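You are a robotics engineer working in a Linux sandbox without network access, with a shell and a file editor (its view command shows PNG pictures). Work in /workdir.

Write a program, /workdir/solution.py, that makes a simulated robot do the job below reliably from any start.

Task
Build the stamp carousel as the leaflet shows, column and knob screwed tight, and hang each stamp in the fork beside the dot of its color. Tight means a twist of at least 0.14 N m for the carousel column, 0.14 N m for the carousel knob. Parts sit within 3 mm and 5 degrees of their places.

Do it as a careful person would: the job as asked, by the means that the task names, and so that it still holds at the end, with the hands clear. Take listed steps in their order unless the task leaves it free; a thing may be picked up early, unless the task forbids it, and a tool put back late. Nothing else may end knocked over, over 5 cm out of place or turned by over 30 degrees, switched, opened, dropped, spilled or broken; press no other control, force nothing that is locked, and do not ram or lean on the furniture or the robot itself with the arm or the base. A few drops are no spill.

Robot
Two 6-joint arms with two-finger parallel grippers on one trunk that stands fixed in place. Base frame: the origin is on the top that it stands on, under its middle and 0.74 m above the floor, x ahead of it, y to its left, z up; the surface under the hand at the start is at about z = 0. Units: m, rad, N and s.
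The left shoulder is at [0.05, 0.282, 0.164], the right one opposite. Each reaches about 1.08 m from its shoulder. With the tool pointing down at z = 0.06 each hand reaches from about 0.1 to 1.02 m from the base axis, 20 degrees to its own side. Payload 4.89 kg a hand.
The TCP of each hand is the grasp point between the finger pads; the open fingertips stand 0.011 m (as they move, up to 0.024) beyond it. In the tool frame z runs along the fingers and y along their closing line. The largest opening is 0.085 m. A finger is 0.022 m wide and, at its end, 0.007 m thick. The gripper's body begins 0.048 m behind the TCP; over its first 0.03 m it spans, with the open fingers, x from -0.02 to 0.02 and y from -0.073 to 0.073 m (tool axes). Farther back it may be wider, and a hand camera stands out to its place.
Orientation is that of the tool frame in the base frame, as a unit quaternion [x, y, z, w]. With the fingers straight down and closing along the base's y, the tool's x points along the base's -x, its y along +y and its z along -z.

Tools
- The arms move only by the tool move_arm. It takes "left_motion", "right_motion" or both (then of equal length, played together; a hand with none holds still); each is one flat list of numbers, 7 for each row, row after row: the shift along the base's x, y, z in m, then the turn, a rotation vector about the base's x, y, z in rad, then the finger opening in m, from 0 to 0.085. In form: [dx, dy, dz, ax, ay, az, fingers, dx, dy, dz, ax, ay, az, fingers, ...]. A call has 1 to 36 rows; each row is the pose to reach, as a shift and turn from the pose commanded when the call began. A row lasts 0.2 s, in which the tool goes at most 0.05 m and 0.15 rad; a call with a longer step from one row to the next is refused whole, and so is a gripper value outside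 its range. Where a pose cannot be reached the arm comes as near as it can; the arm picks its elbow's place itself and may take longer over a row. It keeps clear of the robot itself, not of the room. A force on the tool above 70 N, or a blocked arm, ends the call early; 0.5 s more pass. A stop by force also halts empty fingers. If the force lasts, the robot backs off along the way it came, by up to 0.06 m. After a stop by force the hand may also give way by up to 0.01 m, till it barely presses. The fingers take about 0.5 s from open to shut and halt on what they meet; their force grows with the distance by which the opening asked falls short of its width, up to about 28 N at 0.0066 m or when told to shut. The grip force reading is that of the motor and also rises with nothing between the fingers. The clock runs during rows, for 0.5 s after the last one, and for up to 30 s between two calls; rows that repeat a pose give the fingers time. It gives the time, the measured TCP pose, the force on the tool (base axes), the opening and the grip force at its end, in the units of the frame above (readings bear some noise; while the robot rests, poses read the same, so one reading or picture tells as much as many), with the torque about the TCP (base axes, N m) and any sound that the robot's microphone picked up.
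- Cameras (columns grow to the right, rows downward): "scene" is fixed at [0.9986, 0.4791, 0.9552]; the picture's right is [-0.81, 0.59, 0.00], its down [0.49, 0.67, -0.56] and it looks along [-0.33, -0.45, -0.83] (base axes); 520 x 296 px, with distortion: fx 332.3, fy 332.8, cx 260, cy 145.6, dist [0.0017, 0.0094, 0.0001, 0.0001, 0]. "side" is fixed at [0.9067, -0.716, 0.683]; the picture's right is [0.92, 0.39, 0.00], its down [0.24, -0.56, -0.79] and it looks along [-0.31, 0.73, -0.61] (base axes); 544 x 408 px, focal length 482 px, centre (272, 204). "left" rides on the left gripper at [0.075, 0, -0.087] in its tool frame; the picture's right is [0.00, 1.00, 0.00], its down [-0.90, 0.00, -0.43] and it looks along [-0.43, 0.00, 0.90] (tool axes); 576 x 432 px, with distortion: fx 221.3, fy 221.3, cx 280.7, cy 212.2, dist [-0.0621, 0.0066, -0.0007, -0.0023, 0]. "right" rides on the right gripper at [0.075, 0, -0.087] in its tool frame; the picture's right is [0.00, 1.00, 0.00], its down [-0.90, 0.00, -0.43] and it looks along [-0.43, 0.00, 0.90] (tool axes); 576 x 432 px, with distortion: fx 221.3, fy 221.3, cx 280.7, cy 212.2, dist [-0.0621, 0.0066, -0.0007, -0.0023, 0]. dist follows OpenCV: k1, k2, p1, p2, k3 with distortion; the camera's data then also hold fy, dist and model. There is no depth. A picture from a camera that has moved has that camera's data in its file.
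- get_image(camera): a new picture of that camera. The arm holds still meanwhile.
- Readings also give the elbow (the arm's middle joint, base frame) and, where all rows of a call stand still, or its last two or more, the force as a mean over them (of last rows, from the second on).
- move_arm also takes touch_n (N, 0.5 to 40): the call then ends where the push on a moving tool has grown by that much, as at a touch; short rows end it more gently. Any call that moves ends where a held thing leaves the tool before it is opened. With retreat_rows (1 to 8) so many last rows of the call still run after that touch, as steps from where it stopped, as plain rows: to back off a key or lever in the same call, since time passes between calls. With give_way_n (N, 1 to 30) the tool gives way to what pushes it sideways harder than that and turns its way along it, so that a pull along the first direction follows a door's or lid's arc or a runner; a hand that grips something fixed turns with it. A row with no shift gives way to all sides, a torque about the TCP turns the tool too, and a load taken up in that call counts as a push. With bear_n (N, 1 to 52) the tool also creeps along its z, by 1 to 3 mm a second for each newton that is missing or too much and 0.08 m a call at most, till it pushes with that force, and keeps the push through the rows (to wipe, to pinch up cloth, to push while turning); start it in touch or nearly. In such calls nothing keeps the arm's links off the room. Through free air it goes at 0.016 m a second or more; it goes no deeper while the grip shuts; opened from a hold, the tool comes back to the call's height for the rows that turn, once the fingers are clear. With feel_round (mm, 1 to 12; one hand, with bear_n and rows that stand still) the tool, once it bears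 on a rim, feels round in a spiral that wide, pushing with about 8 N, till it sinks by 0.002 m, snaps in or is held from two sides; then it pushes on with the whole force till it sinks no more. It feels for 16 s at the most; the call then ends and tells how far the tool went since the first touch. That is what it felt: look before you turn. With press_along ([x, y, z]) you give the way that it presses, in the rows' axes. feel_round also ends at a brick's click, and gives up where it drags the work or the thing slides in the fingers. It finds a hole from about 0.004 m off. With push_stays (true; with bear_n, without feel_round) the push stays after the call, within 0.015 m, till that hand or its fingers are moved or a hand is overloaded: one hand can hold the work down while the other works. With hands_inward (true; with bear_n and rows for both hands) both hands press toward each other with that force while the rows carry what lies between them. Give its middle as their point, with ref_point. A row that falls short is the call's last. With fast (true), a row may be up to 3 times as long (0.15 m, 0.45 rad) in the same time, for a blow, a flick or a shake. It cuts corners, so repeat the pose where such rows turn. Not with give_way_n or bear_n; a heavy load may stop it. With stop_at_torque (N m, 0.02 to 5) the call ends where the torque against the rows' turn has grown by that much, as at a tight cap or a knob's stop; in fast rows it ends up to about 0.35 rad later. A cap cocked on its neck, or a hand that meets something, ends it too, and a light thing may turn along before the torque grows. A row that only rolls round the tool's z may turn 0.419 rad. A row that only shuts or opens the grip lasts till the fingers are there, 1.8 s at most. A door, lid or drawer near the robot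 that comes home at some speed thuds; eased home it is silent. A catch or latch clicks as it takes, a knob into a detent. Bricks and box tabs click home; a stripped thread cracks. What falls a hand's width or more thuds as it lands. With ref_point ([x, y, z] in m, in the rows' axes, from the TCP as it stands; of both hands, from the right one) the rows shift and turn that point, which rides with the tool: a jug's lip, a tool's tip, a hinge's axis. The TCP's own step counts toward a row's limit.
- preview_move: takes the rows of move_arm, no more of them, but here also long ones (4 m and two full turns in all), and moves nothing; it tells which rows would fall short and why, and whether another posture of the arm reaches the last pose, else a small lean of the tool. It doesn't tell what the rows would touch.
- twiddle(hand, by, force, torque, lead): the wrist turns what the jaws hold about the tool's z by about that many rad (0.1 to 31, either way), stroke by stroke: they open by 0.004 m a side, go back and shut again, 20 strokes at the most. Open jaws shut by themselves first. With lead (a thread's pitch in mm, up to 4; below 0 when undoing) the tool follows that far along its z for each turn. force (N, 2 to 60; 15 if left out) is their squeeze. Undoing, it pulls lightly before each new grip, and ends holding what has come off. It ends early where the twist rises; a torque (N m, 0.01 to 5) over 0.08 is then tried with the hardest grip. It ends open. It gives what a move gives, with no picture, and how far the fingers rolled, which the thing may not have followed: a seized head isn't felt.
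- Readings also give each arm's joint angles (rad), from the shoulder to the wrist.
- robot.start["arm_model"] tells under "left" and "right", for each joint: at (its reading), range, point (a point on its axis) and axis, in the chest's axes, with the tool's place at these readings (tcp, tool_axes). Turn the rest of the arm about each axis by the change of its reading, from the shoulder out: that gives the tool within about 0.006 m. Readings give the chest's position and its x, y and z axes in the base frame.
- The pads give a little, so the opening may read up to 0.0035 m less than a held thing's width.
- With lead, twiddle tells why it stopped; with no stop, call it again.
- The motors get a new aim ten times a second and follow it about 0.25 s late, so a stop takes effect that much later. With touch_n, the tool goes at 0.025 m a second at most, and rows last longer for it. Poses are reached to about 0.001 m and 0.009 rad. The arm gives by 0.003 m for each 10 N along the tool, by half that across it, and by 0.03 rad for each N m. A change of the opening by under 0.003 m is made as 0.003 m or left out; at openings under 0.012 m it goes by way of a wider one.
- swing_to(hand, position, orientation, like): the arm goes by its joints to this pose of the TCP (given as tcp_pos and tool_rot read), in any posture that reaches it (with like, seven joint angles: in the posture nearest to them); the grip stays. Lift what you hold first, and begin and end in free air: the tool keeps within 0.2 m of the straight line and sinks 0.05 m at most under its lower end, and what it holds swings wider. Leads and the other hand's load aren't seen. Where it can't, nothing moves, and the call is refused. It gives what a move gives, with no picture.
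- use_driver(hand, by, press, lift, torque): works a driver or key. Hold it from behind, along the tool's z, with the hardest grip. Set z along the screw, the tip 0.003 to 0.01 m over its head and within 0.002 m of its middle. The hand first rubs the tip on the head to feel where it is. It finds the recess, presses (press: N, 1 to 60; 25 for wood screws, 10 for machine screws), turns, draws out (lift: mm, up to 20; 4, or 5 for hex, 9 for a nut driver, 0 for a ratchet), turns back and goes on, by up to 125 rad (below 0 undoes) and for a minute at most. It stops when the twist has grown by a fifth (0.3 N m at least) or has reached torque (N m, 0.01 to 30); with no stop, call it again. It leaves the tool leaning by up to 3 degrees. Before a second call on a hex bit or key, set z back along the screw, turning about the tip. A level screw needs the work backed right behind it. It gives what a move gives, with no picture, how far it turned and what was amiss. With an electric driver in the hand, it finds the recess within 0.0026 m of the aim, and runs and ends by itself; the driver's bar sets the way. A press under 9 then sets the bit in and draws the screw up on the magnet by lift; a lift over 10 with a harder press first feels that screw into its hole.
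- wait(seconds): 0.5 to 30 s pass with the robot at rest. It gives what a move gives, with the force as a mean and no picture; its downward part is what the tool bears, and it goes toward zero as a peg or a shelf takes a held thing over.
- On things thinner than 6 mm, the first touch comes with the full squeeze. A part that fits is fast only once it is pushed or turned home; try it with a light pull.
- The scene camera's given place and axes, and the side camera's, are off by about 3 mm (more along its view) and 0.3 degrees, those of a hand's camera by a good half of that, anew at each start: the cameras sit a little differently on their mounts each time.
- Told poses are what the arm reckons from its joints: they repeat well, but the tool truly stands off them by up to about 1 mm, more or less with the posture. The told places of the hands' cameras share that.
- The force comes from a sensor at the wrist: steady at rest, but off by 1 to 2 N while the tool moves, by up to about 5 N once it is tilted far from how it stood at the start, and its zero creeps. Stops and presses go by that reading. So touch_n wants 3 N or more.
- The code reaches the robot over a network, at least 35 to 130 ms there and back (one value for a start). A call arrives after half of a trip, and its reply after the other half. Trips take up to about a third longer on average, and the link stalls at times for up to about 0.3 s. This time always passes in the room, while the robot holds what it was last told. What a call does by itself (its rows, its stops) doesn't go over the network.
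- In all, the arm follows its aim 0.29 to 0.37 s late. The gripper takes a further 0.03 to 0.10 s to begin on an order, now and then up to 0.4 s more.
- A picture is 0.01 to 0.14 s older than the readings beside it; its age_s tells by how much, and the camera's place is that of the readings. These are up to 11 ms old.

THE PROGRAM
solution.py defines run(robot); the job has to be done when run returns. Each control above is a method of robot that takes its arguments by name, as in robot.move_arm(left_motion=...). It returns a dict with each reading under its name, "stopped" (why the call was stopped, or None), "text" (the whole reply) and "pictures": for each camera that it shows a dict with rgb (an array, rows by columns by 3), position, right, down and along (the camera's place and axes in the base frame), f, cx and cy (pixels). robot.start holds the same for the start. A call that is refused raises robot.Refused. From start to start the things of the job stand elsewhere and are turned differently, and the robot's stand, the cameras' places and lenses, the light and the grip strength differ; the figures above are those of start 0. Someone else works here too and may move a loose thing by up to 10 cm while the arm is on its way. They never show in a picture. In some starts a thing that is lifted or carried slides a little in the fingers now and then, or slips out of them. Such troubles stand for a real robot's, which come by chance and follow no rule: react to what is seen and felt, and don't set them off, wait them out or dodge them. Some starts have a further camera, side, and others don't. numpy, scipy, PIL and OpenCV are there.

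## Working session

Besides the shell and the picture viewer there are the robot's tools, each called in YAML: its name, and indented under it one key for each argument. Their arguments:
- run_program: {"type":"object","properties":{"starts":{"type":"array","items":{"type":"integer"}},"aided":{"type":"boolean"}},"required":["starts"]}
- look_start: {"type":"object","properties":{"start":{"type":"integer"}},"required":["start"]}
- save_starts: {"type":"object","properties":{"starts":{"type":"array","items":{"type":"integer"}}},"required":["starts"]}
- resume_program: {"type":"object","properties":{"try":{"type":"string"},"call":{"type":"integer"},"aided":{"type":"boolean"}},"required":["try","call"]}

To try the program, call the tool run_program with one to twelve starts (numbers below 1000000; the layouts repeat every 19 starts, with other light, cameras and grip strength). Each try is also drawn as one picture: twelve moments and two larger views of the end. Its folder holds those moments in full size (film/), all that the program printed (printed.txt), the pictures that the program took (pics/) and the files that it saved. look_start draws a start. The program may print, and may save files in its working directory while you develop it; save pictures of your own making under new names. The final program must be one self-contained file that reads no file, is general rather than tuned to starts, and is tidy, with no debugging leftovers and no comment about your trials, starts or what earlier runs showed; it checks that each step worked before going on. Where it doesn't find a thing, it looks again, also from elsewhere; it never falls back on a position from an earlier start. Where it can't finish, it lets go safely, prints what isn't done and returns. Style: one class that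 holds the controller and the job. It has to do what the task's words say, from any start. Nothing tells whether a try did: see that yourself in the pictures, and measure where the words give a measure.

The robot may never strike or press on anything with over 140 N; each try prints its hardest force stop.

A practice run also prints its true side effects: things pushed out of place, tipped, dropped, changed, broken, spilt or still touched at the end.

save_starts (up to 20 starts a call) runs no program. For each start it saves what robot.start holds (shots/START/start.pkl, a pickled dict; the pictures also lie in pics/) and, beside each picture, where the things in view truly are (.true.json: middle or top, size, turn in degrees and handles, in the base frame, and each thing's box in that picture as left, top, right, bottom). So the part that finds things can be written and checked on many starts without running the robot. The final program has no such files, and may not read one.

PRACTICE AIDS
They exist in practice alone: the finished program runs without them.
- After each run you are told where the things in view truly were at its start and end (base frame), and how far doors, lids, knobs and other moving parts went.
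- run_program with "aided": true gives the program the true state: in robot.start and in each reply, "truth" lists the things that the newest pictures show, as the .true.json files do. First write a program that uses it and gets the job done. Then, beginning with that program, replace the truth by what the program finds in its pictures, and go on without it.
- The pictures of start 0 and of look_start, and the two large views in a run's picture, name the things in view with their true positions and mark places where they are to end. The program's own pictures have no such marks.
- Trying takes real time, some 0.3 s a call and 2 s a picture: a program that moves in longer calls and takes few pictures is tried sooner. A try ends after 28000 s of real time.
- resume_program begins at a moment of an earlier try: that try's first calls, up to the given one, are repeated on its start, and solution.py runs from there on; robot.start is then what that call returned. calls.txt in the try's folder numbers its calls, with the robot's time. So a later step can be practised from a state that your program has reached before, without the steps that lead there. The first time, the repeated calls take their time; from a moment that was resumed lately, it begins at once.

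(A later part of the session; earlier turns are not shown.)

```bash
cd /workdir; cat src/40_handling*
```

```text
    # ------------------------------------------------------------------ taking and putting down

    def holds(self, name):
        """The ways to pinch a part, the usual one first. Where it lies, the fingertips go down past its point by a depth."""
        width, standing, lying = GRIPS[self.things[name].kind]
        ways = ((width, np.outer(standing if self.upright(name) else lying, UP), 0), *(BLOCK_GRIPS if name in FORKS else ()))
        return [SimpleNamespace(width=width, points=points, turn=turn + skew * DEG, depth=depth)
                for skew in (0, 22, -22) for depth in (0.008, 0.002) for width, points, turn in ways]

    def grasps(self, name, leans, hold):
        """Tool poses that take a part by a hold with the hand leaning by these angles, and a cost for each."""
        part = self.things[name]
        tip, upright = self.fingertip(hold.width), self.upright(name)
        pads = self.hand_spheres(hold.width + SPARE_OPENING)[:12]
        turns = HUB_FLATS if name == "wheel" else np.arange(24) * 15 * DEG
        yaws = self.bearing(part.pose[:3, 1]) + turns if upright else self.bearing(part.pose[:3, 2]) + hold.turn + np.array([0, np.pi])
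        tools, costs = [], []
        for yaw, lean, (rank, point) in itertools.product(yaws, np.array(leans) * DEG, enumerate(hold.points)):
            tool = self.tool_poses((0, 0, 0, yaw, lean, 0))
            lowest = self.apply(tool, [(-0.011, 0, tip), (0.011, 0, tip)])[:, 2].min()
            contact = self.apply(tool, (-0.009 * np.clip(lean / (35 * DEG), -1, 1) if upright else 0, 0, tip))
            tool[:3, 3] = self.apply(part.pose, point) - contact
            tool[2, 3] += contact[2] - lowest if upright else np.clip(self.ground(tool[:3, 3]) + 0.0025 - tool[2, 3] - lowest, -hold.depth, 0.003)
            if upright or (self.distances(part.kind, part.pose, self.apply(tool, pads[:, :3])) - pads[:, 3]).min() > 0.002:
                tools.append(tool)
                costs.append(0.1 * rank + (abs(lean) if upright else 0))
        tools = np.reshape(tools, (-1, 4, 4))
        return tools, np.array(costs) + sum(2 * np.exp(-self.astray(tools, miss) / 0.02) for miss in self.misses)

    def room(self, hand, name, tools, ignore=(), width=None):
        """The gap that the hand leaves as it comes down to each of these poses and shuts on a part, or lets go of it."""
        width, ignore = width or GRIPS[self.things[name].kind][0], (name, *ignore)
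        way = np.array([self.raised(tools, height) for height in (0, 0.012, 0.03, 0.06, 0.1)])
        return np.minimum(self.clearance(hand, way, width + SPARE_OPENING, ignore).min(0), self.clearance(hand, tools, width, ignore))

    def plan(self, name, hands, leans, goals, ignore=(), hold=None):
        """The roomiest way to take a part and bring it to one of the goals, or None."""
        hold = hold or self.holds(name)[0]
        grasps, costs = self.grasps(name, leans, hold)
        if not len(grasps) or not len(goals):
            return None
        grips = np.linalg.inv(grasps) @ self.things[name].pose
        if name in FORKS and len(goals) == 1:
            costs = costs + 0.6 * abs(grips[:, 0, 0]) + 0.2 * (grips[:, 0, 1] < 0)
        best = None
        for hand in hands:
            gaps = self.room(hand, name, grasps, ignore if name in self.mounted else (), hold.width)
            cost = costs + np.linalg.norm(self.middle(name) - self.shoulder(hand)) + 0.008 / np.clip(gaps, 0.001, 0.012)
            for index in [index for index in np.argsort(cost) if gaps[index] > 0.001][:16]:
                if best and cost[index] + 0.008 / 0.012 >= best.cost:
                    break
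                places = goals @ np.linalg.inv(grips[index])
                place_gaps = self.room(hand, name, places, ignore, hold.width)
                winding = abs(self.stances(hand, places)[:, 3] - self.stances(hand, grasps[index])[3])
                total = np.where(place_gaps > 0.001, cost[index] + 0.008 / np.clip(place_gaps, 0.001, 0.012) + 0.01 * winding, np.inf)
                ends = self.raised(np.array([grasps[index], places[total.argmin()]]), 0.1)
                if total.min() < (best.cost if best else np.inf) and all(self.route(hand, end, 0.04, alone=True) is not None for end in ends):
                    best = SimpleNamespace(cost=total.min(), hand=hand, grasp=grasps[index], width=hold.width, goal=goals[total.argmin()])
        return best

    def free_spots(self, name, footprint):
        """Upright poses on the level among the things of the job, where a part of this radius is clear of all else."""
        corners = [self.apply(thing.pose, self.shapes[thing.kind].hull) for thing in self.things.values() if thing.kind not in GRIPS]
        table = cv2.convexHull(np.vstack([*corners, np.zeros(3)])[:, :2].astype(np.float32))
        spots = self.middle("foot") * (1, 1, 0) + [(x, y, 0) for x, y in itertools.product(np.arange(-0.45, 0.45, 0.015), repeat=2)]
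        spots = spots[[cv2.pointPolygonTest(table, (x, y), True) > footprint for x, y, _ in spots]]
        spots[:, 2] = [self.ground(spot) for spot in spots]
        gaps = np.full(len(spots), 0.06)
        for other, thing in self.things.items():
            if other != name:
                gap = np.min([self.distances(thing.kind, thing.pose, spots + z * UP) for z in (0.004, 0.05, 0.09)], 0) - footprint
                gaps = np.minimum(gaps, np.where(gap > 0.01, 0.06, gap) if thing.kind == "tray" else gap)
        spots = spots[gaps > 0.01][np.argsort((0.05 * np.linalg.norm(spots - self.middle(name), axis=1) - gaps)[gaps > 0.01])]
        chosen, above = [], self.raised(self.spins(4) @ self.tool_poses(np.zeros(6)), GRIPS[self.things[name].kind][1] + 0.024)
        while len(spots) and len(chosen) < 8:
            reachable = max(self.room(hand, name, self.pose(spots[0]) @ above).max() for hand in HANDS) > 0.01
            chosen += [spots[0]] * int(reachable)
            spots = spots[np.linalg.norm(spots - spots[0], axis=1) > (0.05 if reachable else 0.025)]
        return np.reshape([self.pose(spot) @ spin for spot in chosen for spin in self.spins(8)], (-1, 4, 4))

    def plan_clearing(self, name, hands):
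        """A way to stand a part on a free spot, or else to lay it there so that it can be stood up next."""
        part = self.things[name]
        shape = self.shapes[part.kind]
        spots = self.free_spots(name, np.linalg.norm(shape.points[:, :2], axis=1).max())
        if self.upright(name):
            return self.plan(name, hands, (0, 15, -15, 30, -30, 45), spots)
        plan = self.plan(name, hands, (45, 38, 52, 60), spots)
        if plan:
            return plan
        lying = self.free_spots(name, shape.radius) @ self.pose(-self.middle(name) * (1, 1, 0) - self.ground(self.middle(name)) * UP)
        grasps, _ = self.grasps(name, (45,), self.holds(name)[0])
        following = lying[:, None] @ grasps[grasps[:, :3, 2] @ part.pose[:3, 2] < 0]
        if following.size:
            gaps = np.max([self.room(hand, name, following).max(1) for hand in HANDS], 0)
            lying = lying[gaps >= min(gaps.max(), 0.008)]
        plans = (self.plan(name, hands, (0, 20, -20, 40, 50, 62), lying @ part.pose, hold=hold) for hold in self.holds(name))
        return next(filter(None, plans), None)

    def fetch(self, name, goals, ignore=()):
        """Takes up a part, with the hand straight above it, so that it can be brought to one of the goals.

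        A part that lies, or that the hand can't come straight down on, is first stood on a free spot.
        """
        def make_plan():
            direct = self.plan(name, HANDS, (0,), goals(), ignore) if self.upright(name) else None
            return direct, direct or self.plan_clearing(name, HANDS)

        self.clear_the_way()
        for _ in range(7):
            plan = None if name in self.lost else make_plan()[1]
            hand = plan.hand if plan else self.nearest_hand(self.middle(name))
            self.locate(hand, name)
            direct, plan = make_plan()
            if plan is None:
                self.make_room(name)
            elif plan.hand == hand and self.take(name, plan):
                if direct:
                    return
                self.put_down(plan.goal)
        raise RuntimeError(f"the {self.title(name)} can't be taken")

    def make_room(self, name):
        """Clears the way to a part that the hands can't get at: turns the leaflet a little, or moves the nearest loose part."""
        for place in self.leaflet_places()[:8]:
            if self.with_leaflet_at(place, self.plan_clearing, name, HANDS):
                return self.shift_leaflet(place)
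        loose = [other for other in (*SEATS, *FORKS) if other != name and other not in self.mounted]
        for other in sorted(loose, key=lambda other: np.linalg.norm(self.middle(other) - self.middle(name)))[:2]:
            plan = self.plan_clearing(other, HANDS)
            if plan:
                self.locate(plan.hand, other)
                plan = self.plan_clearing(other, [plan.hand])
            if plan and self.take(other, plan):
                return self.put_down(plan.goal)
        raise RuntimeError(f"the hands can't get at the {self.title(name)}")

    def come_down(self, hand, name, grasp):
        """Brings open fingers down round a part, to a pose or till just above what it rests on."""
        if not self.creep(hand, grasp):
            if self.mismatch(self.tool(hand), grasp)[0] > 0.004:
                self.snags[hand] += [grasp] * ("out of reach" in self.state["text"])
                raise RuntimeError(f"the fingers met something on their way to the {self.title(name)}")
            self.glide(hand, self.raised(self.tool(hand), 0.002))

    def shut_on(self, hand, name, width):
        """Shuts the fingers on the part between them, and checks by its width that they have it."""
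        self.set_fingers(hand, 0)
        if abs(self.opening(hand) - width) > 0.004:
            self.set_fingers(hand, max(width, self.opening(hand)) + SPARE_OPENING)
            raise RuntimeError(f"the fingers missed the {self.title(name)}")
        self.held, self.holder = name, hand
        self.grip = np.linalg.inv(self.tool(hand)) @ self.things[name].pose

    def draw_out(self):
        """Draws the held part out from under the wheel, if it lies there."""
        part, hand = self.things[self.held], self.holder
        offsets = self.apply(part.pose, self.shapes[part.kind].hull) - self.on_axis(0)[:3, 3]
        outward = self.heading(self.bearing(self.tool(hand)[:3, 3] - self.on_axis(0)[:3, 3]))
        way = WHEEL_RADIUS + 0.008 - (offsets @ outward).min()
        if "wheel" in self.mounted and offsets[:, 2].min() < 0.03 and np.linalg.norm(offsets[:, :2], axis=1).min() < WHEEL_RADIUS + 0.004:
            self.creep(hand, self.raised(self.tool(hand), 0.01), touch=10)
            self.creep(hand, self.pose(way * outward) @ self.tool(hand))

    def take(self, name, plan, lift=0.05):
        """Grips a part and lifts it. Gives False, with the hand above it, if it isn't where it was seen."""
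        part, hand, grasp = self.things[name], plan.hand, plan.grasp
        top = self.apply(part.pose, self.shapes[part.kind].hull)[:, 2].max()
        self.travel(hand, self.raised(grasp, top + 0.045 - grasp[2, 3]), plan.width + SPARE_OPENING)
        pose, score = self.fit(name, part.kind, part.pose, [self.photograph(hand)], LEVEL)
        shift = self.apply(pose, self.shapes[part.kind].middle) - self.middle(name)
        if score < 0.65 * GOOD_FIT[part.kind] or np.linalg.norm(shift) > 0.005:
            return False
        sideways = self.pose(shift @ grasp[:3, 1] * grasp[:3, 1])
        part.pose = sideways @ part.pose
        self.misses.append(grasp)
        self.come_down(hand, name, sideways @ grasp)
        self.shut_on(hand, name, plan.width)
        self.taken_from = part.pose
        self.draw_out()
        self.creep(hand, self.raised(self.tool(hand), lift), touch=10)
        self.misses.pop()
        return True

    def check_grip(self, view):
        """Corrects, from a view of the holding hand, how the part sits in the fingers.

        The fingers' play lets it stand a little to a side; any other change counts only where the view is plain about it.
        """
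        part, tool = self.things[self.held], self.tool(self.holder)
        shifted = np.array(ROCKING) * (1, 1, 1, 1, 1, 1e-4)
        pose, score = self.fit(self.held, part.kind, part.pose, [view], shifted)
        guesses = [self.pose(x * tool[:3, 0] + z * tool[:3, 2]) @ part.pose for x in (-0.005, 0, 0.005) for z in (-0.003, 0.003, 0.009)]
        fits = [self.fit(self.held, part.kind, guess, [view], SLID, axes=tool[:3, :3]) for guess in guesses]
        pose, score = max([(pose, score + (0.15 if score > 0.5 else 0.1)), *fits], key=lambda row: row[1])
        if score > GOOD_FIT[part.kind]:
            part.pose, self.grip = pose, np.linalg.inv(tool) @ pose

    def holding_at(self, pose):
        """The tool pose that brings the held part to a pose."""
        return pose @ np.linalg.inv(self.grip)

    def let_go(self, spare=SPARE_OPENING):
        """Opens the fingers round the held part. Gives the hand."""
        hand = self.holder
        self.held = self.holder = None
        self.set_fingers(hand, self.opening(hand) + spare)
        return hand

    def withdraw(self, hand, height):
        """Takes the empty hand straight up till its TCP is at this height."""
        if self.tool(hand)[2, 3] < height - 0.002:
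            self.glide(hand, self.raised(self.tool(hand), height - self.tool(hand)[2, 3]), 0.012)

    def put_down(self, goal):
        """Sets the held part on the table or a tray, and lets go of it."""
        hand, name = self.holder, self.held
        self.travel(hand, self.holding_at(self.raised(goal, 0.04)))
        view = self.photograph(hand)
        self.check_grip(view)
        self.track_others(name, [view])
        if self.clearance(hand, self.holding_at(self.raised(goal, 0.008)), self.opening(hand), TRAYS) < -0.002:
            raise RuntimeError(f"the spot for the {self.title(name)} is taken")
        self.creep(hand, self.holding_at(self.raised(goal, 0.012)))
        self.creep(hand, self.holding_at(self.raised(goal, -0.012)), 0.001, 4)
        self.things[name].pose = goal
        self.withdraw(self.let_go(), 0.15)
```

```bash
cd /workdir; cat src/35_looking* src/45_leaflet*
```

```text
    # ------------------------------------------------------------------ looking

    def viewpoints(self, hand, point, azimuth, distance):
        """Tool poses, the best first, from which the hand's camera sees a point while it looks along an azimuth."""
        options = np.array(list(itertools.product(
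            np.array([0, -15, 15, -35, 35, -60, 60, 180]) * DEG, np.array([0, -15, 20, 45]) * DEG, (0, -0.5, 0.5), (1, 1.25, 1.6))))
        turn, tilt, aside, farther = options.T
        tools = self.tool_poses(np.c_[np.zeros((len(options), 3)), azimuth + turn, tilt, np.zeros(len(options))])
        sight = self.unit(np.c_[np.full(len(options), -0.42), aside, np.ones(len(options))])
        tools[:, :3, 3] = point - np.einsum("nij,nj->ni", tools[:, :3, :3], CAMERA + sight * (distance * farther)[:, None])
        wanted = self.unit(0.42 * self.heading(azimuth) - UP)
        astray = np.linalg.norm(np.einsum("nij,nj->ni", tools[:, :3, :3], sight) - wanted, axis=1)
        gaps = self.clearance(hand, tools, WIDE_OPEN)
        cost = 2 * astray + 0.5 * abs(tilt) + 0.5 * abs(aside) + farther - 40 * np.minimum(gaps, 0.025)
        order = np.argsort(cost)
        return tools[order][gaps[order] > 0.006]

    def view_of(self, hand, point, azimuth, distance):
        """A view of a point along about this azimuth, or None where the hand can't get one."""
        for rank in range(4):
            for tool in self.viewpoints(hand, point, azimuth, distance)[rank:rank + 1]:
                self.make_way(hand, tool)
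                if self.follow(hand, tool, WIDE_OPEN):
                    return self.photograph(hand)
        return None

    def look_round(self, hand, point, azimuth, count, distance):
        """Views of a point from evenly spaced sides, taken in the order that winds the wrist least."""
        yaw = self.stances(hand, self.tool(hand))[3]
        azimuths = np.sort(self.wrap(azimuth + np.arange(count) * 2 * np.pi / count))
        azimuths = azimuths if abs(azimuths[0] - yaw) < abs(azimuths[-1] - yaw) else azimuths[::-1]
        views = [self.view_of(hand, point, angle, distance) for angle in azimuths]
        return [view for view in views if view]

    def nearest_hand(self, point):
        """The hand that gets the better look at a point."""
        counts = [len(self.viewpoints(hand, point, 0.0, 0.3)) for hand in HANDS]
        own = int(point[1] < 0)
        return HANDS[own if 2 * counts[own] >= counts[1 - own] else 1 - own]

    def locate(self, hand, name):
        """Takes a close look at a thing from opposite sides; where it isn't there, looks for it further afield."""
        for count in (2, 2, 4, 6, 6):
            pose, before = self.things[name].pose, self.middle(name)
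            if not self.upright(name):
                azimuth = self.bearing(pose[:3, 2]) + 90 * DEG
            else:
                azimuth = self.bearing(pose[:3, 1]) if name in FORKS else 90 * DEG
            views = self.look_round(hand, before, azimuth, count, 0.23)
            self.track_others(name, views)
            if not views or not self.track(name, views):
                self.seek(name)
                continue
            sure = np.linalg.norm(self.middle(name) - before) < 0.02
            if name in FORKS and name not in self.mounted:
                sure = self.has_its_colour(name, views) and sure
                sure = sure and (not self.upright(name) or self.turn_to_label(name, views) or count > 4)
            if sure:
                self.lost.discard(name)
                return
        raise RuntimeError(f"the {self.title(name)} can't be made out")

    def seek(self, name):
        """Looks for a lost thing from higher up: round its last place, and then all over the work place."""
        last = self.middle(name) * (1, 1, 0)
        others = [self.middle(other) * (1, 1, 0) for other in (*TRAYS, "foot") if other in self.things]
        for place in (last, *(last + 0.2 * self.heading(np.arange(4) * 90 * DEG)), *others):
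            views = self.look_round(self.nearest_hand(place), place, 45 * DEG, 4 if place is last else 2, 0.32)
            if not views:
                continue
            self.track_others(name, views)
            if name in FORKS and name in self.mounted:
                if self.track(name, views):
                    return
                self.mounted.remove(name)
            if name not in ("foot", *self.mounted):
                self.lost.add(name)
            if self.track(name, views, 0.22, place):
                return
        raise RuntimeError(f"the {self.title(name)} is nowhere to be seen")

    # ------------------------------------------------------------------ the survey

    def overview(self):
        """Views of the whole work place: the hands look down and back from high over where they stand."""
        views = [self.photograph("scene")]
        for hand in HANDS:
            wrist = np.r_[self.tool(hand)[:2, 3], 0.62]
            for tilt in (40 * DEG, 0):
                goal = self.tool_poses((0, 0, 0, 0, tilt, 0))
                goal[:3, 3] = wrist + 0.242 * goal[:3, 2]
                self.glide(hand, self.raised(self.tool(hand), max(0, 0.378 - self.tool(hand)[2, 3])))
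                self.glide(hand, goal)
                views.append(self.photograph(hand))
        return views

    def register(self, names, kind, regions, reach):
        """Gives the missing ones of these names to the best fits in the regions, each a centre and its views."""
        missing = [name for name in names if name not in self.things]
        if not missing:
            return
        found = [row for centre, views in regions if views for row in self.search(None, kind, views, centre, reach, 10 + len(missing))]
        for _, pose in sorted(found, key=lambda row: -row[0]):
            middle = self.apply(pose, self.shapes[kind].middle)
            twin = any(np.linalg.norm(middle - self.middle(name)) < self.shapes[kind].extent[:2].min() * 1.8
                       for name in names if name in self.things)
            if missing and not twin and not self.overlaps(None, kind, pose):
                self.things[missing.pop(0)] = SimpleNamespace(kind=kind, pose=pose)

    def survey(self):
        """Finds all things of the job, and how the cameras sit on the hands."""
        whole = [((0.35, 0), self.overview())]
        self.register(["leaflet"], "leaflet", whole, 0.45)
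        if self.leaflet_home is None and "leaflet" in self.things:
            self.leaflet_home = self.things["leaflet"].pose
        self.register(TRAYS, "tray", whole, 0.5)
        self.register(["foot"], "foot", whole, 0.5)
        for place in itertools.product((0.5, 0.3), (0, 0.3, -0.3), [0]):
            if "foot" not in self.things:
                views = self.look_round(self.nearest_hand(np.array(place)), np.array(place), 90 * DEG, 2, 0.4)
                self.register(["foot"], "foot", [(place, views)], 0.25)
        if "foot" not in self.things:
            raise RuntimeError("the foot is nowhere to be seen")
        for hand in HANDS[::-1]:
            if hand not in self.mount_error:
                self.calibrate_on_foot(hand)
        self.find_parts()

    def calibrate_on_foot(self, hand):
        for _ in range(3):
            far = self.look_round(hand, self.middle("foot"), 0.0, 3, 0.34)
            if not far or not self.track("foot", far[-1:]):
                self.seek("foot")
                continue
            views = far + self.look_round(hand, self.middle("foot"), 45 * DEG, 4, 0.24)
            foot = self.things["foot"]
            fits = [self.fit("foot", "foot", foot.pose, [view], LEVEL, 0.008) for view in views]
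            if min(score for _, score in fits) > 0.3 and max(self.mismatch(pose, foot.pose)[0] for pose, _ in fits) < 0.012:
                return self.calibrate(hand, views)
        raise RuntimeError("the foot can't be made out")

    def find_parts(self):
        """Looks over the trays for the parts, and over the table round them while any is missing."""
        trays = sorted((self.middle(name) * (1, 1, 0) for name in TRAYS if name in self.things), key=lambda place: -place[1])
        round_foot = self.middle("foot") * (1, 1, 0) + 0.33 * self.heading(np.array([90, -90, 130, 50, -130, -50]) * DEG)
        seen = []
        for places in (trays, *round_foot[:, None]):
            regions = [(place, self.look_round(self.nearest_hand(place), place, 45 * DEG, 4, 0.34)) for place in places]
            seen += [view for _, views in regions for view in views]
            self.register(TRAYS, "tray", regions, 0.2)
            for name in set(TRAYS) & set(self.things):
                self.things[name].pose = self.fit(name, "tray", self.things[name].pose, self.shown(name, seen), LEVEL, 0.008)[0]
            for names, kind in ((["wheel"], "wheel"), (FORKS, "stamp"), (["knob"], "knob"), (["column"], "column")):
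                self.register(names, kind, regions, 0.28)
            missing = [name for name in (*SEATS, *FORKS) if name not in self.things]
            if not missing:
                return self.sort_stamps(seen)
        raise RuntimeError(f"{len(missing)} of the parts are nowhere to be seen")

    # ------------------------------------------------------------------ the leaflet, which may stand in the arms' way

    def locate_leaflet(self):
        middle = self.middle("leaflet")
        views = self.look_round(self.nearest_hand(middle), middle, 90 * DEG, 2, 0.45)
        self.lost.add("leaflet")
        self.track("leaflet", [self.photograph("scene"), *views])
        self.lost.remove("leaflet")

    def with_leaflet_at(self, place, method, *arguments):
        """What a method would give if the leaflet stood at this pose."""
        leaflet = self.things["leaflet"]
        before, leaflet.pose = leaflet.pose, place
        result = method(*arguments)
        leaflet.pose = before
        return result

    def access(self):
        """The room, summed over the parts, that the leaflet leaves an arm between the carousel and straight above each."""
        foot, others = self.middle("foot"), set(self.things) - {"leaflet"}
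        ends = [*(self.middle(name) for name in (*SEATS, *FORKS)), *(foot + 0.1 * self.heading(np.arange(4) * 90 * DEG))]
        tools = self.tool_poses([[[(*point, yaw, 0, 0) for yaw in (-1, 1)] for point in np.linspace(end + 0.02 * UP, foot + 0.2 * UP, 6)] for end in ends])
        return np.max([self.clearance(hand, tools, 0.04, others).max(2).min(1) for hand in HANDS], 0).clip(-0.05, 0.012).sum()

    def leaflet_places(self):
        """Free poses for the leaflet, a little way from how it was found: first those that leave the arms most room."""
        if self.leaflet_home is None:
            return []
        changes = itertools.product((np.zeros(3), *0.025 * self.heading(np.arange(4) * 90 * DEG)), (0, -10, 10, -20, 20))
        places = [self.leaflet_home @ self.pose(shift, turn * DEG * UP) for shift, turn in changes]
        others = [("stand", np.eye(4)), *((thing.kind, thing.pose) for thing in self.things.values() if thing.kind != "leaflet")]
        places = [place for place in places
                  if min(self.distances(*other, self.apply(place, self.shapes["leaflet"].hull)).min() for other in others) > 0.008]
        return sorted(places, key=lambda place: 0.1 * np.dot(self.mismatch(place, self.leaflet_home), (1, 0.1)) - self.with_leaflet_at(place, self.access))

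    def clear_the_way(self):
        """Turns the leaflet a little aside where it keeps the hands from coming straight down on the parts."""
        if "leaflet" in self.lost:
            self.locate_leaflet()
        for place in self.leaflet_places()[:1]:
            if self.leaflet_shifts < 3 and self.with_leaflet_at(place, self.access) > self.access() + 0.012:
                self.shift_leaflet(place)

    def shift_leaflet(self, place):
        """Takes the leaflet by the faces of its top edge, and draws it over the table to a pose."""
        self.leaflet_shifts += 1
        self.locate_leaflet()
        leaflet, opening = self.things["leaflet"], 0.03
        stances = np.array(list(itertools.product(np.arange(-3, 4) * 0.04, [0], [0], (0, np.pi), np.arange(-2, 3) * 25 * DEG, [0])))
        top = self.pose(*LEAFLET_TOP)
        pinches, above = (top @ self.raised(self.tool_poses(stances), height) for height in (0, 0.06))
        gaps = np.min([[self.with_leaflet_at(pose, self.clearance, hand, pose @ tools, opening) for hand in HANDS]
                       for pose in (leaflet.pose, place) for tools in (above, pinches)], 0)
        which, index = np.unravel_index(np.argmax(gaps - 0.03 * abs(stances[:, 0]) - 0.001 * abs(stances[:, 4])), gaps.shape)
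        hand, other = HANDS[which], HANDS[1 - which]
        self.things["leaflet's place"] = SimpleNamespace(kind="leaflet", pose=place)
        self.park(other, np.array([self.tool(hand), leaflet.pose @ above[index], place @ above[index]]))
        del self.things["leaflet's place"]
        self.travel(hand, leaflet.pose @ above[index], opening)
        if self.creep(hand, leaflet.pose @ pinches[index], touch=3):
            self.set_fingers(hand, 0)
            if self.opening(hand) < 0.008:
                self.creep(hand, place @ pinches[index], 0.002, 8)
            drawn = self.tool(hand) @ np.linalg.inv(pinches[index])
            leaflet.pose = self.pose((*drawn[:2, 3], 0), self.bearing(drawn[:3, 0]) * UP)
            self.set_fingers(hand, opening)
        self.creep(hand, leaflet.pose @ above[index])
        self.locate_leaflet()
        distance, angle = self.mismatch(leaflet.pose, place)
        if distance > 0.012 or angle > 4 * DEG:
            raise RuntimeError("the leaflet didn't go along")
```

```bash
cd /workdir; cat src/50_job* src/90_tail*
```

```text
    # ------------------------------------------------------------------ the carousel

    def on_axis(self, height):
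        """The upright pose at this height over the middle of the foot."""
        return self.pose((*self.things["foot"].pose[:2, 3], height))

    def hover(self, hand, aim, opening=WIDE_OPEN):
        """Brings a hand to a pose by the carousel, and looks how that stands. `aim` gives the pose anew after each look."""
        for _ in range(4):
            goal = aim()
            self.travel(hand, goal, opening)
            view = self.photograph(hand)
            if hand == self.holder:
                self.check_grip(view)
            if not self.track(self.anchor(), [view]):
                raise RuntimeError("the carousel isn't where it was")
            distance, angle = self.mismatch(goal, aim())
            if distance < 0.006 and angle < 6 * DEG:
                return
        raise RuntimeError("the carousel doesn't stand still")

    def turning_room(self, hand, name, tools):
        """Rates 36 tool poses round the carousel's axis by the room for a clockwise turn from each, and by how near they are."""
        gaps = self.room(hand, name, tools, ("foot", *self.mounted))
        winding = abs(self.stances(hand, tools)[:, 3] - self.stances(hand, self.tool(hand))[3])
        return np.minimum(np.min([np.roll(gaps, ahead) for ahead in range(-1, 7)], 0), 0.02) - 0.001 * winding

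    def turn_about_axis(self, hand, angle, **options):
        """Turns a hand clockwise about the carousel's axis. Tells whether it went on to the end."""
        centre = (self.on_axis(0) - self.tool(hand))[:3, 3] * (1, 1, 0)
        turns = np.outer(np.arange(2, angle / DEG + 1, 2) * DEG, (0, 0, 0, 0, 0, -1))
        return self.command(hand, turns, ref_point=centre.tolist(), **options)

    def thread_holds(self):
        """Gives the held part a turn under a light push, and tells whether it then stands a light pull."""
        self.turn_about_axis(self.holder, 46 * DEG, bear_n=3)
        before = self.tool(self.holder)
        self.creep(self.holder, self.raised(before, 0.007), 0.0005, 3)
        return (self.tool(self.holder) - before)[2, 3] < 0.004

    def seat(self, name):
        """Slips a part over its pin on the carousel's axis, and lets go of it."""
        meets, slipped, _ = SEATS[name]
        self.fetch(name, lambda: self.on_axis(slipped) @ self.spins(8), ("foot", *self.mounted))
        hand, part = self.holder, self.things[name]
        spin = self.spins(36)[self.turning_room(hand, name, self.holding_at(self.on_axis(slipped) @ self.spins(36))).argmax()]
        for _ in range(3):
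            self.hover(hand, lambda: self.holding_at(self.on_axis(meets + 0.03) @ spin))
            self.glide(hand, self.holding_at(self.on_axis(meets + 0.015) @ spin), 0.01)
            self.creep(hand, self.holding_at(self.on_axis(slipped - 0.005) @ spin), 0.001, 4)
            for _ in range(1 if name in THREAD_PITCH else 3):
                if part.pose[2, 3] > slipped + 0.001:
                    self.command(hand, np.zeros((2, 6)), bear_n=8, feel_round=4)
                    self.creep(hand, self.raised(self.tool(hand), slipped - 0.005 - part.pose[2, 3]), 0.001, 4)
            if self.thread_holds() if name in THREAD_PITCH else part.pose[2, 3] < meets - 0.012:
                part.pose = self.pose((*self.on_axis(0)[:2, 3], slipped), self.bearing(part.pose[:3, 0]) * UP)
                self.mounted.append(name)
                return self.withdraw(self.let_go(), 0.17)
            self.creep(hand, self.raised(self.tool(hand), meets + 0.03 - part.pose[2, 3]), touch=8)
        raise RuntimeError(f"the {name} doesn't slip on")

    def reach_round(self, name, width, height, lean):
        """Brings open fingers down round a mounted part, to a height where it is so wide, with room to turn it. Gives the hand."""
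        grasp = self.tool_poses((0, 0, 0, 0, lean, 0))
        grasp[:3, 3] = (self.things[name].pose[2, 3] + height) * UP - self.apply(grasp, (-0.011 * np.sign(lean), 0, self.fingertip(width)))
        grasps = self.spins(36) @ grasp
        merits = [self.turning_room(hand, name, self.on_axis(0) @ grasps) - 0.01 * (hand in self.parked) for hand in HANDS]
        which, spin = np.unravel_index(np.argmax(merits), np.shape(merits))
        hand, grasp = HANDS[which], grasps[spin]
        self.hover(hand, lambda: self.on_axis(0.175 - grasp[2, 3]) @ grasp, width + SPARE_OPENING)
        self.come_down(hand, name, self.on_axis(0) @ grasp)
        return hand

    def screw_in(self, name):
        """Turns a part that sits on its thread till it stops."""
        part, (_, slipped, home) = self.things[name], SEATS[name]
        hand = self.reach_round(name, *GRIPS[name][:2], 0)
        for _ in range(5):
            before = self.tool(hand)
            self.state = self.robot.twiddle(hand=hand, by=18, force=20, torque=0.1, lead=THREAD_PITCH[name])
            self.fingers[hand] = self.opening(hand)
            part.pose[2, 3] = np.clip(part.pose[2, 3] + (self.tool(hand) - before)[2, 3], home, slipped)
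            if "too hard" in self.state["text"] or "twist at the wrist rose" in self.state["text"]:
                part.pose[2, 3] = home
                return self.withdraw(hand, 0.17)
        part.pose[2, 3] = home
        self.withdraw(hand, 0.17)
        self.take_off(name)
        raise RuntimeError(f"the {name} doesn't screw in")

    def take_off(self, name):
        """Takes a part back from its pin, unless its thread holds."""
        hand = self.reach_round(name, *GRIPS[name][:2], 0)
        self.mounted.remove(name)
        self.shut_on(hand, name, GRIPS[name][0])
        if self.thread_holds():
            self.mounted.append(name)
            self.withdraw(self.let_go(), 0.17)

    def stalls(self, hand, width, angle, torque):
        """Grips the part between the fingers, turns it and lets go. Tells whether the twist rose to a torque within an angle."""
        self.set_fingers(hand, 0)
        stalled = abs(self.opening(hand) - width) < 0.004 and not self.turn_about_axis(hand, angle, stop_at_torque=torque)
        self.set_fingers(hand, width + SPARE_OPENING)
        return stalled

    def tighten(self, name):
        """Takes a screwed-in part where it is widest, turns it till it is well past tight, and tries that with a second grip."""
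        width, height, lean = TIGHTENING_GRIPS[name]
        for torque in (0.23, 0.23, 0.2, 0.18):
            hand = self.reach_round(name, width, height, lean)
            tight = self.stalls(hand, width, 36 * DEG, torque) and self.stalls(hand, width, 16 * DEG, torque - 0.02)
            self.withdraw(hand, 0.17)
            if tight:
                return
        raise RuntimeError(f"the {name} doesn't get tight")

    def mount(self, name):
        if name not in self.mounted:
            self.seat(name)
        if name in THREAD_PITCH:
            self.screw_in(name)
            self.tighten(name)

    # ------------------------------------------------------------------ the stamps

    def hanging(self, colour, outward=0.0, above=0.0):
        """The pose of a stamp in its fork, its label outward, or so far outward of and above that."""
        fork = self.things["wheel"].pose @ self.spins(8)[FORKS.index(colour)]
        return self.pose(self.apply(fork, (HANGING_RADIUS + outward, 0, 0)) + (above - 0.037) * UP, (self.bearing(fork[:3, 0]) + 90 * DEG) * UP)

    def hangs_well(self, colour, leeway):
        """Whether a stamp is in its place, within this share of what the job allows."""
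        pose, wanted = self.things[colour].pose, self.hanging(colour)
        offset = self.middle(colour) - self.apply(wanted, self.shapes["stamp"].middle)
        twist = self.wrap(self.bearing(pose[:3, 0]) - self.bearing(wanted[:3, 0]))
        return np.linalg.norm(offset * (1, 1, 0.5)) < leeway * 3 * MM and abs(twist) < leeway * 5 * DEG and pose[2, 2] > np.cos(5 * DEG)

    def slide_in(self, colour):
        """Fetches a stamp and slides it into its fork from outside, over the lips."""
        self.fetch(colour, lambda: self.hanging(colour)[None], ("wheel",))
        hand = self.holder
        self.hover(hand, lambda: self.holding_at(self.hanging(colour, 0.038, 0.05)))
        for _ in range(3):
            if not self.creep(hand, self.holding_at(self.hanging(colour, 0.038, OVER_THE_LIPS))):
                raise RuntimeError(f"the {colour} stamp met something beside the wheel")
            self.hover(hand, lambda: self.holding_at(self.hanging(colour, 0.038, OVER_THE_LIPS)))
            self.glide(hand, self.holding_at(self.hanging(colour, 0.030, OVER_THE_LIPS)), 0.004)
            self.mounted.append(colour)
            if self.creep(hand, self.holding_at(self.hanging(colour, 0, OVER_THE_LIPS)), 0.002, 4):
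                return
            self.mounted.remove(colour)
        self.creep(hand, self.holding_at(self.hanging(colour, 0.038, OVER_THE_LIPS)))
        raise RuntimeError(f"the {colour} stamp doesn't slide into its fork")

    def set_right(self, hand, colour):
        """Lifts a stamp in its fork and brings it over its place."""
        plan = self.plan(colour, [hand], (0,), self.hanging(colour)[None], ("wheel",))
        if plan and self.take(colour, plan, 0.008):
            self.check_grip(self.photograph(hand))
            self.creep(hand, self.holding_at(self.hanging(colour, 0, 0.008)), 0.001, 4)

    def lower_into_fork(self):
        self.creep(self.holder, self.holding_at(self.hanging(self.held, 0, -0.001)), 0.001, 3)
        self.things[self.held].pose = self.hanging(self.held)
        self.withdraw(self.let_go(0.010), 0.17)

    def hang(self, colour, leeway=0.65):
        """Hangs a stamp in its fork, and sets it right till it is seen to hang well."""
        hand = self.nearest_hand(self.hanging(colour)[:3, 3])
        for attempt in range(4):
            if colour not in self.mounted:
                self.slide_in(colour)
            if self.held:
                hand = self.holder
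                self.lower_into_fork()
            self.locate(hand, colour)
            if colour in self.mounted:
                if self.hangs_well(colour, leeway + 0.1 * attempt):
                    return
                self.set_right(hand, colour)
        raise RuntimeError(f"the {colour} stamp doesn't hang well")

    def inspect(self):
        """Looks at the finished carousel from all round, and sees to any stamp that has shifted."""
        axis = self.on_axis(0.09)[:3, 3]
        hand = self.nearest_hand(axis)
        self.locate(hand, "wheel")
        views = self.look_round(hand, axis, self.bearing(self.things["wheel"].pose[:3, 0]), 8, 0.23)
        self.track("wheel", views)
        amiss = [colour for colour in HANGING_ORDER if not (self.track(colour, views) and self.hangs_well(colour, 0.75))]
        for colour in amiss:
            self.hang(colour, 0.75)

    # ------------------------------------------------------------------ the whole job

    @staticmethod
    def title(name):
        return name + " stamp" if name in FORKS else name

    def empty_hands(self):
        """Sets a held part down where there is room, and brings the hands back into free air."""
        name, hand = self.held, self.holder
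        if name in self.mounted:
            self.lower_into_fork()
        elif name:
            self.creep(hand, self.raised(self.tool(hand), 0.03), touch=8)
            spots = np.array([*self.free_spots(name, np.linalg.norm(self.shapes[self.things[name].kind].points[:, :2], axis=1).max()), self.taken_from])
            gaps = self.clearance(hand, self.holding_at(self.raised(spots, 0.02)), self.opening(hand))
            winding = abs(self.stances(hand, self.holding_at(spots))[:, 3] - self.stances(hand, self.tool(hand))[3])
            self.put_down(spots[np.argmax(np.minimum(gaps, 0.015) - 0.0005 * winding)])
        for hand in HANDS:
            self.withdraw(hand, 0.18)

    def look_on_pin(self, hand, name):
        """Looks whether a lost part has fallen onto its pin, and counts it as mounted if so."""
        part, slipped = self.things[name], SEATS[name][1]
        views = self.look_round(hand, self.on_axis(slipped)[:3, 3], 45 * DEG, 4, 0.23)
        self.track_others(name, views)
        last, part.pose = part.pose, self.on_axis(slipped)
        self.mounted.append(name)
        if views and self.track(name, views, 0.01):
            return self.lost.discard(name)
        self.mounted.remove(name)
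        part.pose = last

    def recover(self):
        """Empties the hands and looks how the carousel stands."""
        self.empty_hands()
        if self.tints:
            hand = self.nearest_hand(self.middle("foot"))
            due = next((name for name in SEATS if name not in self.mounted), None)
            if due in self.lost:
                return self.look_on_pin(hand, due)
            self.locate(hand, self.anchor())

    def persevere(self, step, *arguments):
        """Does a step, with a fresh start after each setback. Tells whether it got done."""
        for attempt in range(7):
            try:
                if attempt:
                    self.recover()
                step(*arguments)
                return True
            except (RuntimeError, self.robot.Refused) as trouble:
                print(f"Setback: {trouble}.")
        return False

    def stand_clear(self):
        self.empty_hands()
        for hand, other in (HANDS, HANDS[::-1]):
            if hand not in self.parked:
                self.park(hand, self.tool(other)[None])

    def work(self):
        steps = {"finding the parts": (self.survey,)}
        steps.update({f"mounting the {name}": (self.mount, name) for name in SEATS})
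        steps.update({f"hanging the {colour} stamp": (self.hang, colour) for colour in HANGING_ORDER})
        steps["the last check"] = (self.inspect,)
        undone = list(itertools.dropwhile(lambda title: self.persevere(*steps[title]), steps))
        try:
            self.stand_clear()
        except (RuntimeError, self.robot.Refused) as trouble:
            print(f"Setback: {trouble}.")
            if self.held:
                self.creep(self.holder, self.raised(self.tool(self.holder), -self.tool(self.holder)[2, 3]))
                self.withdraw(self.let_go(), 0.18)
        print(f"Not done: {', '.join(undone)}." if undone else "The carousel is built and all stamps hang in their forks.")


def run(robot):
    CarouselJob(robot).work()
```

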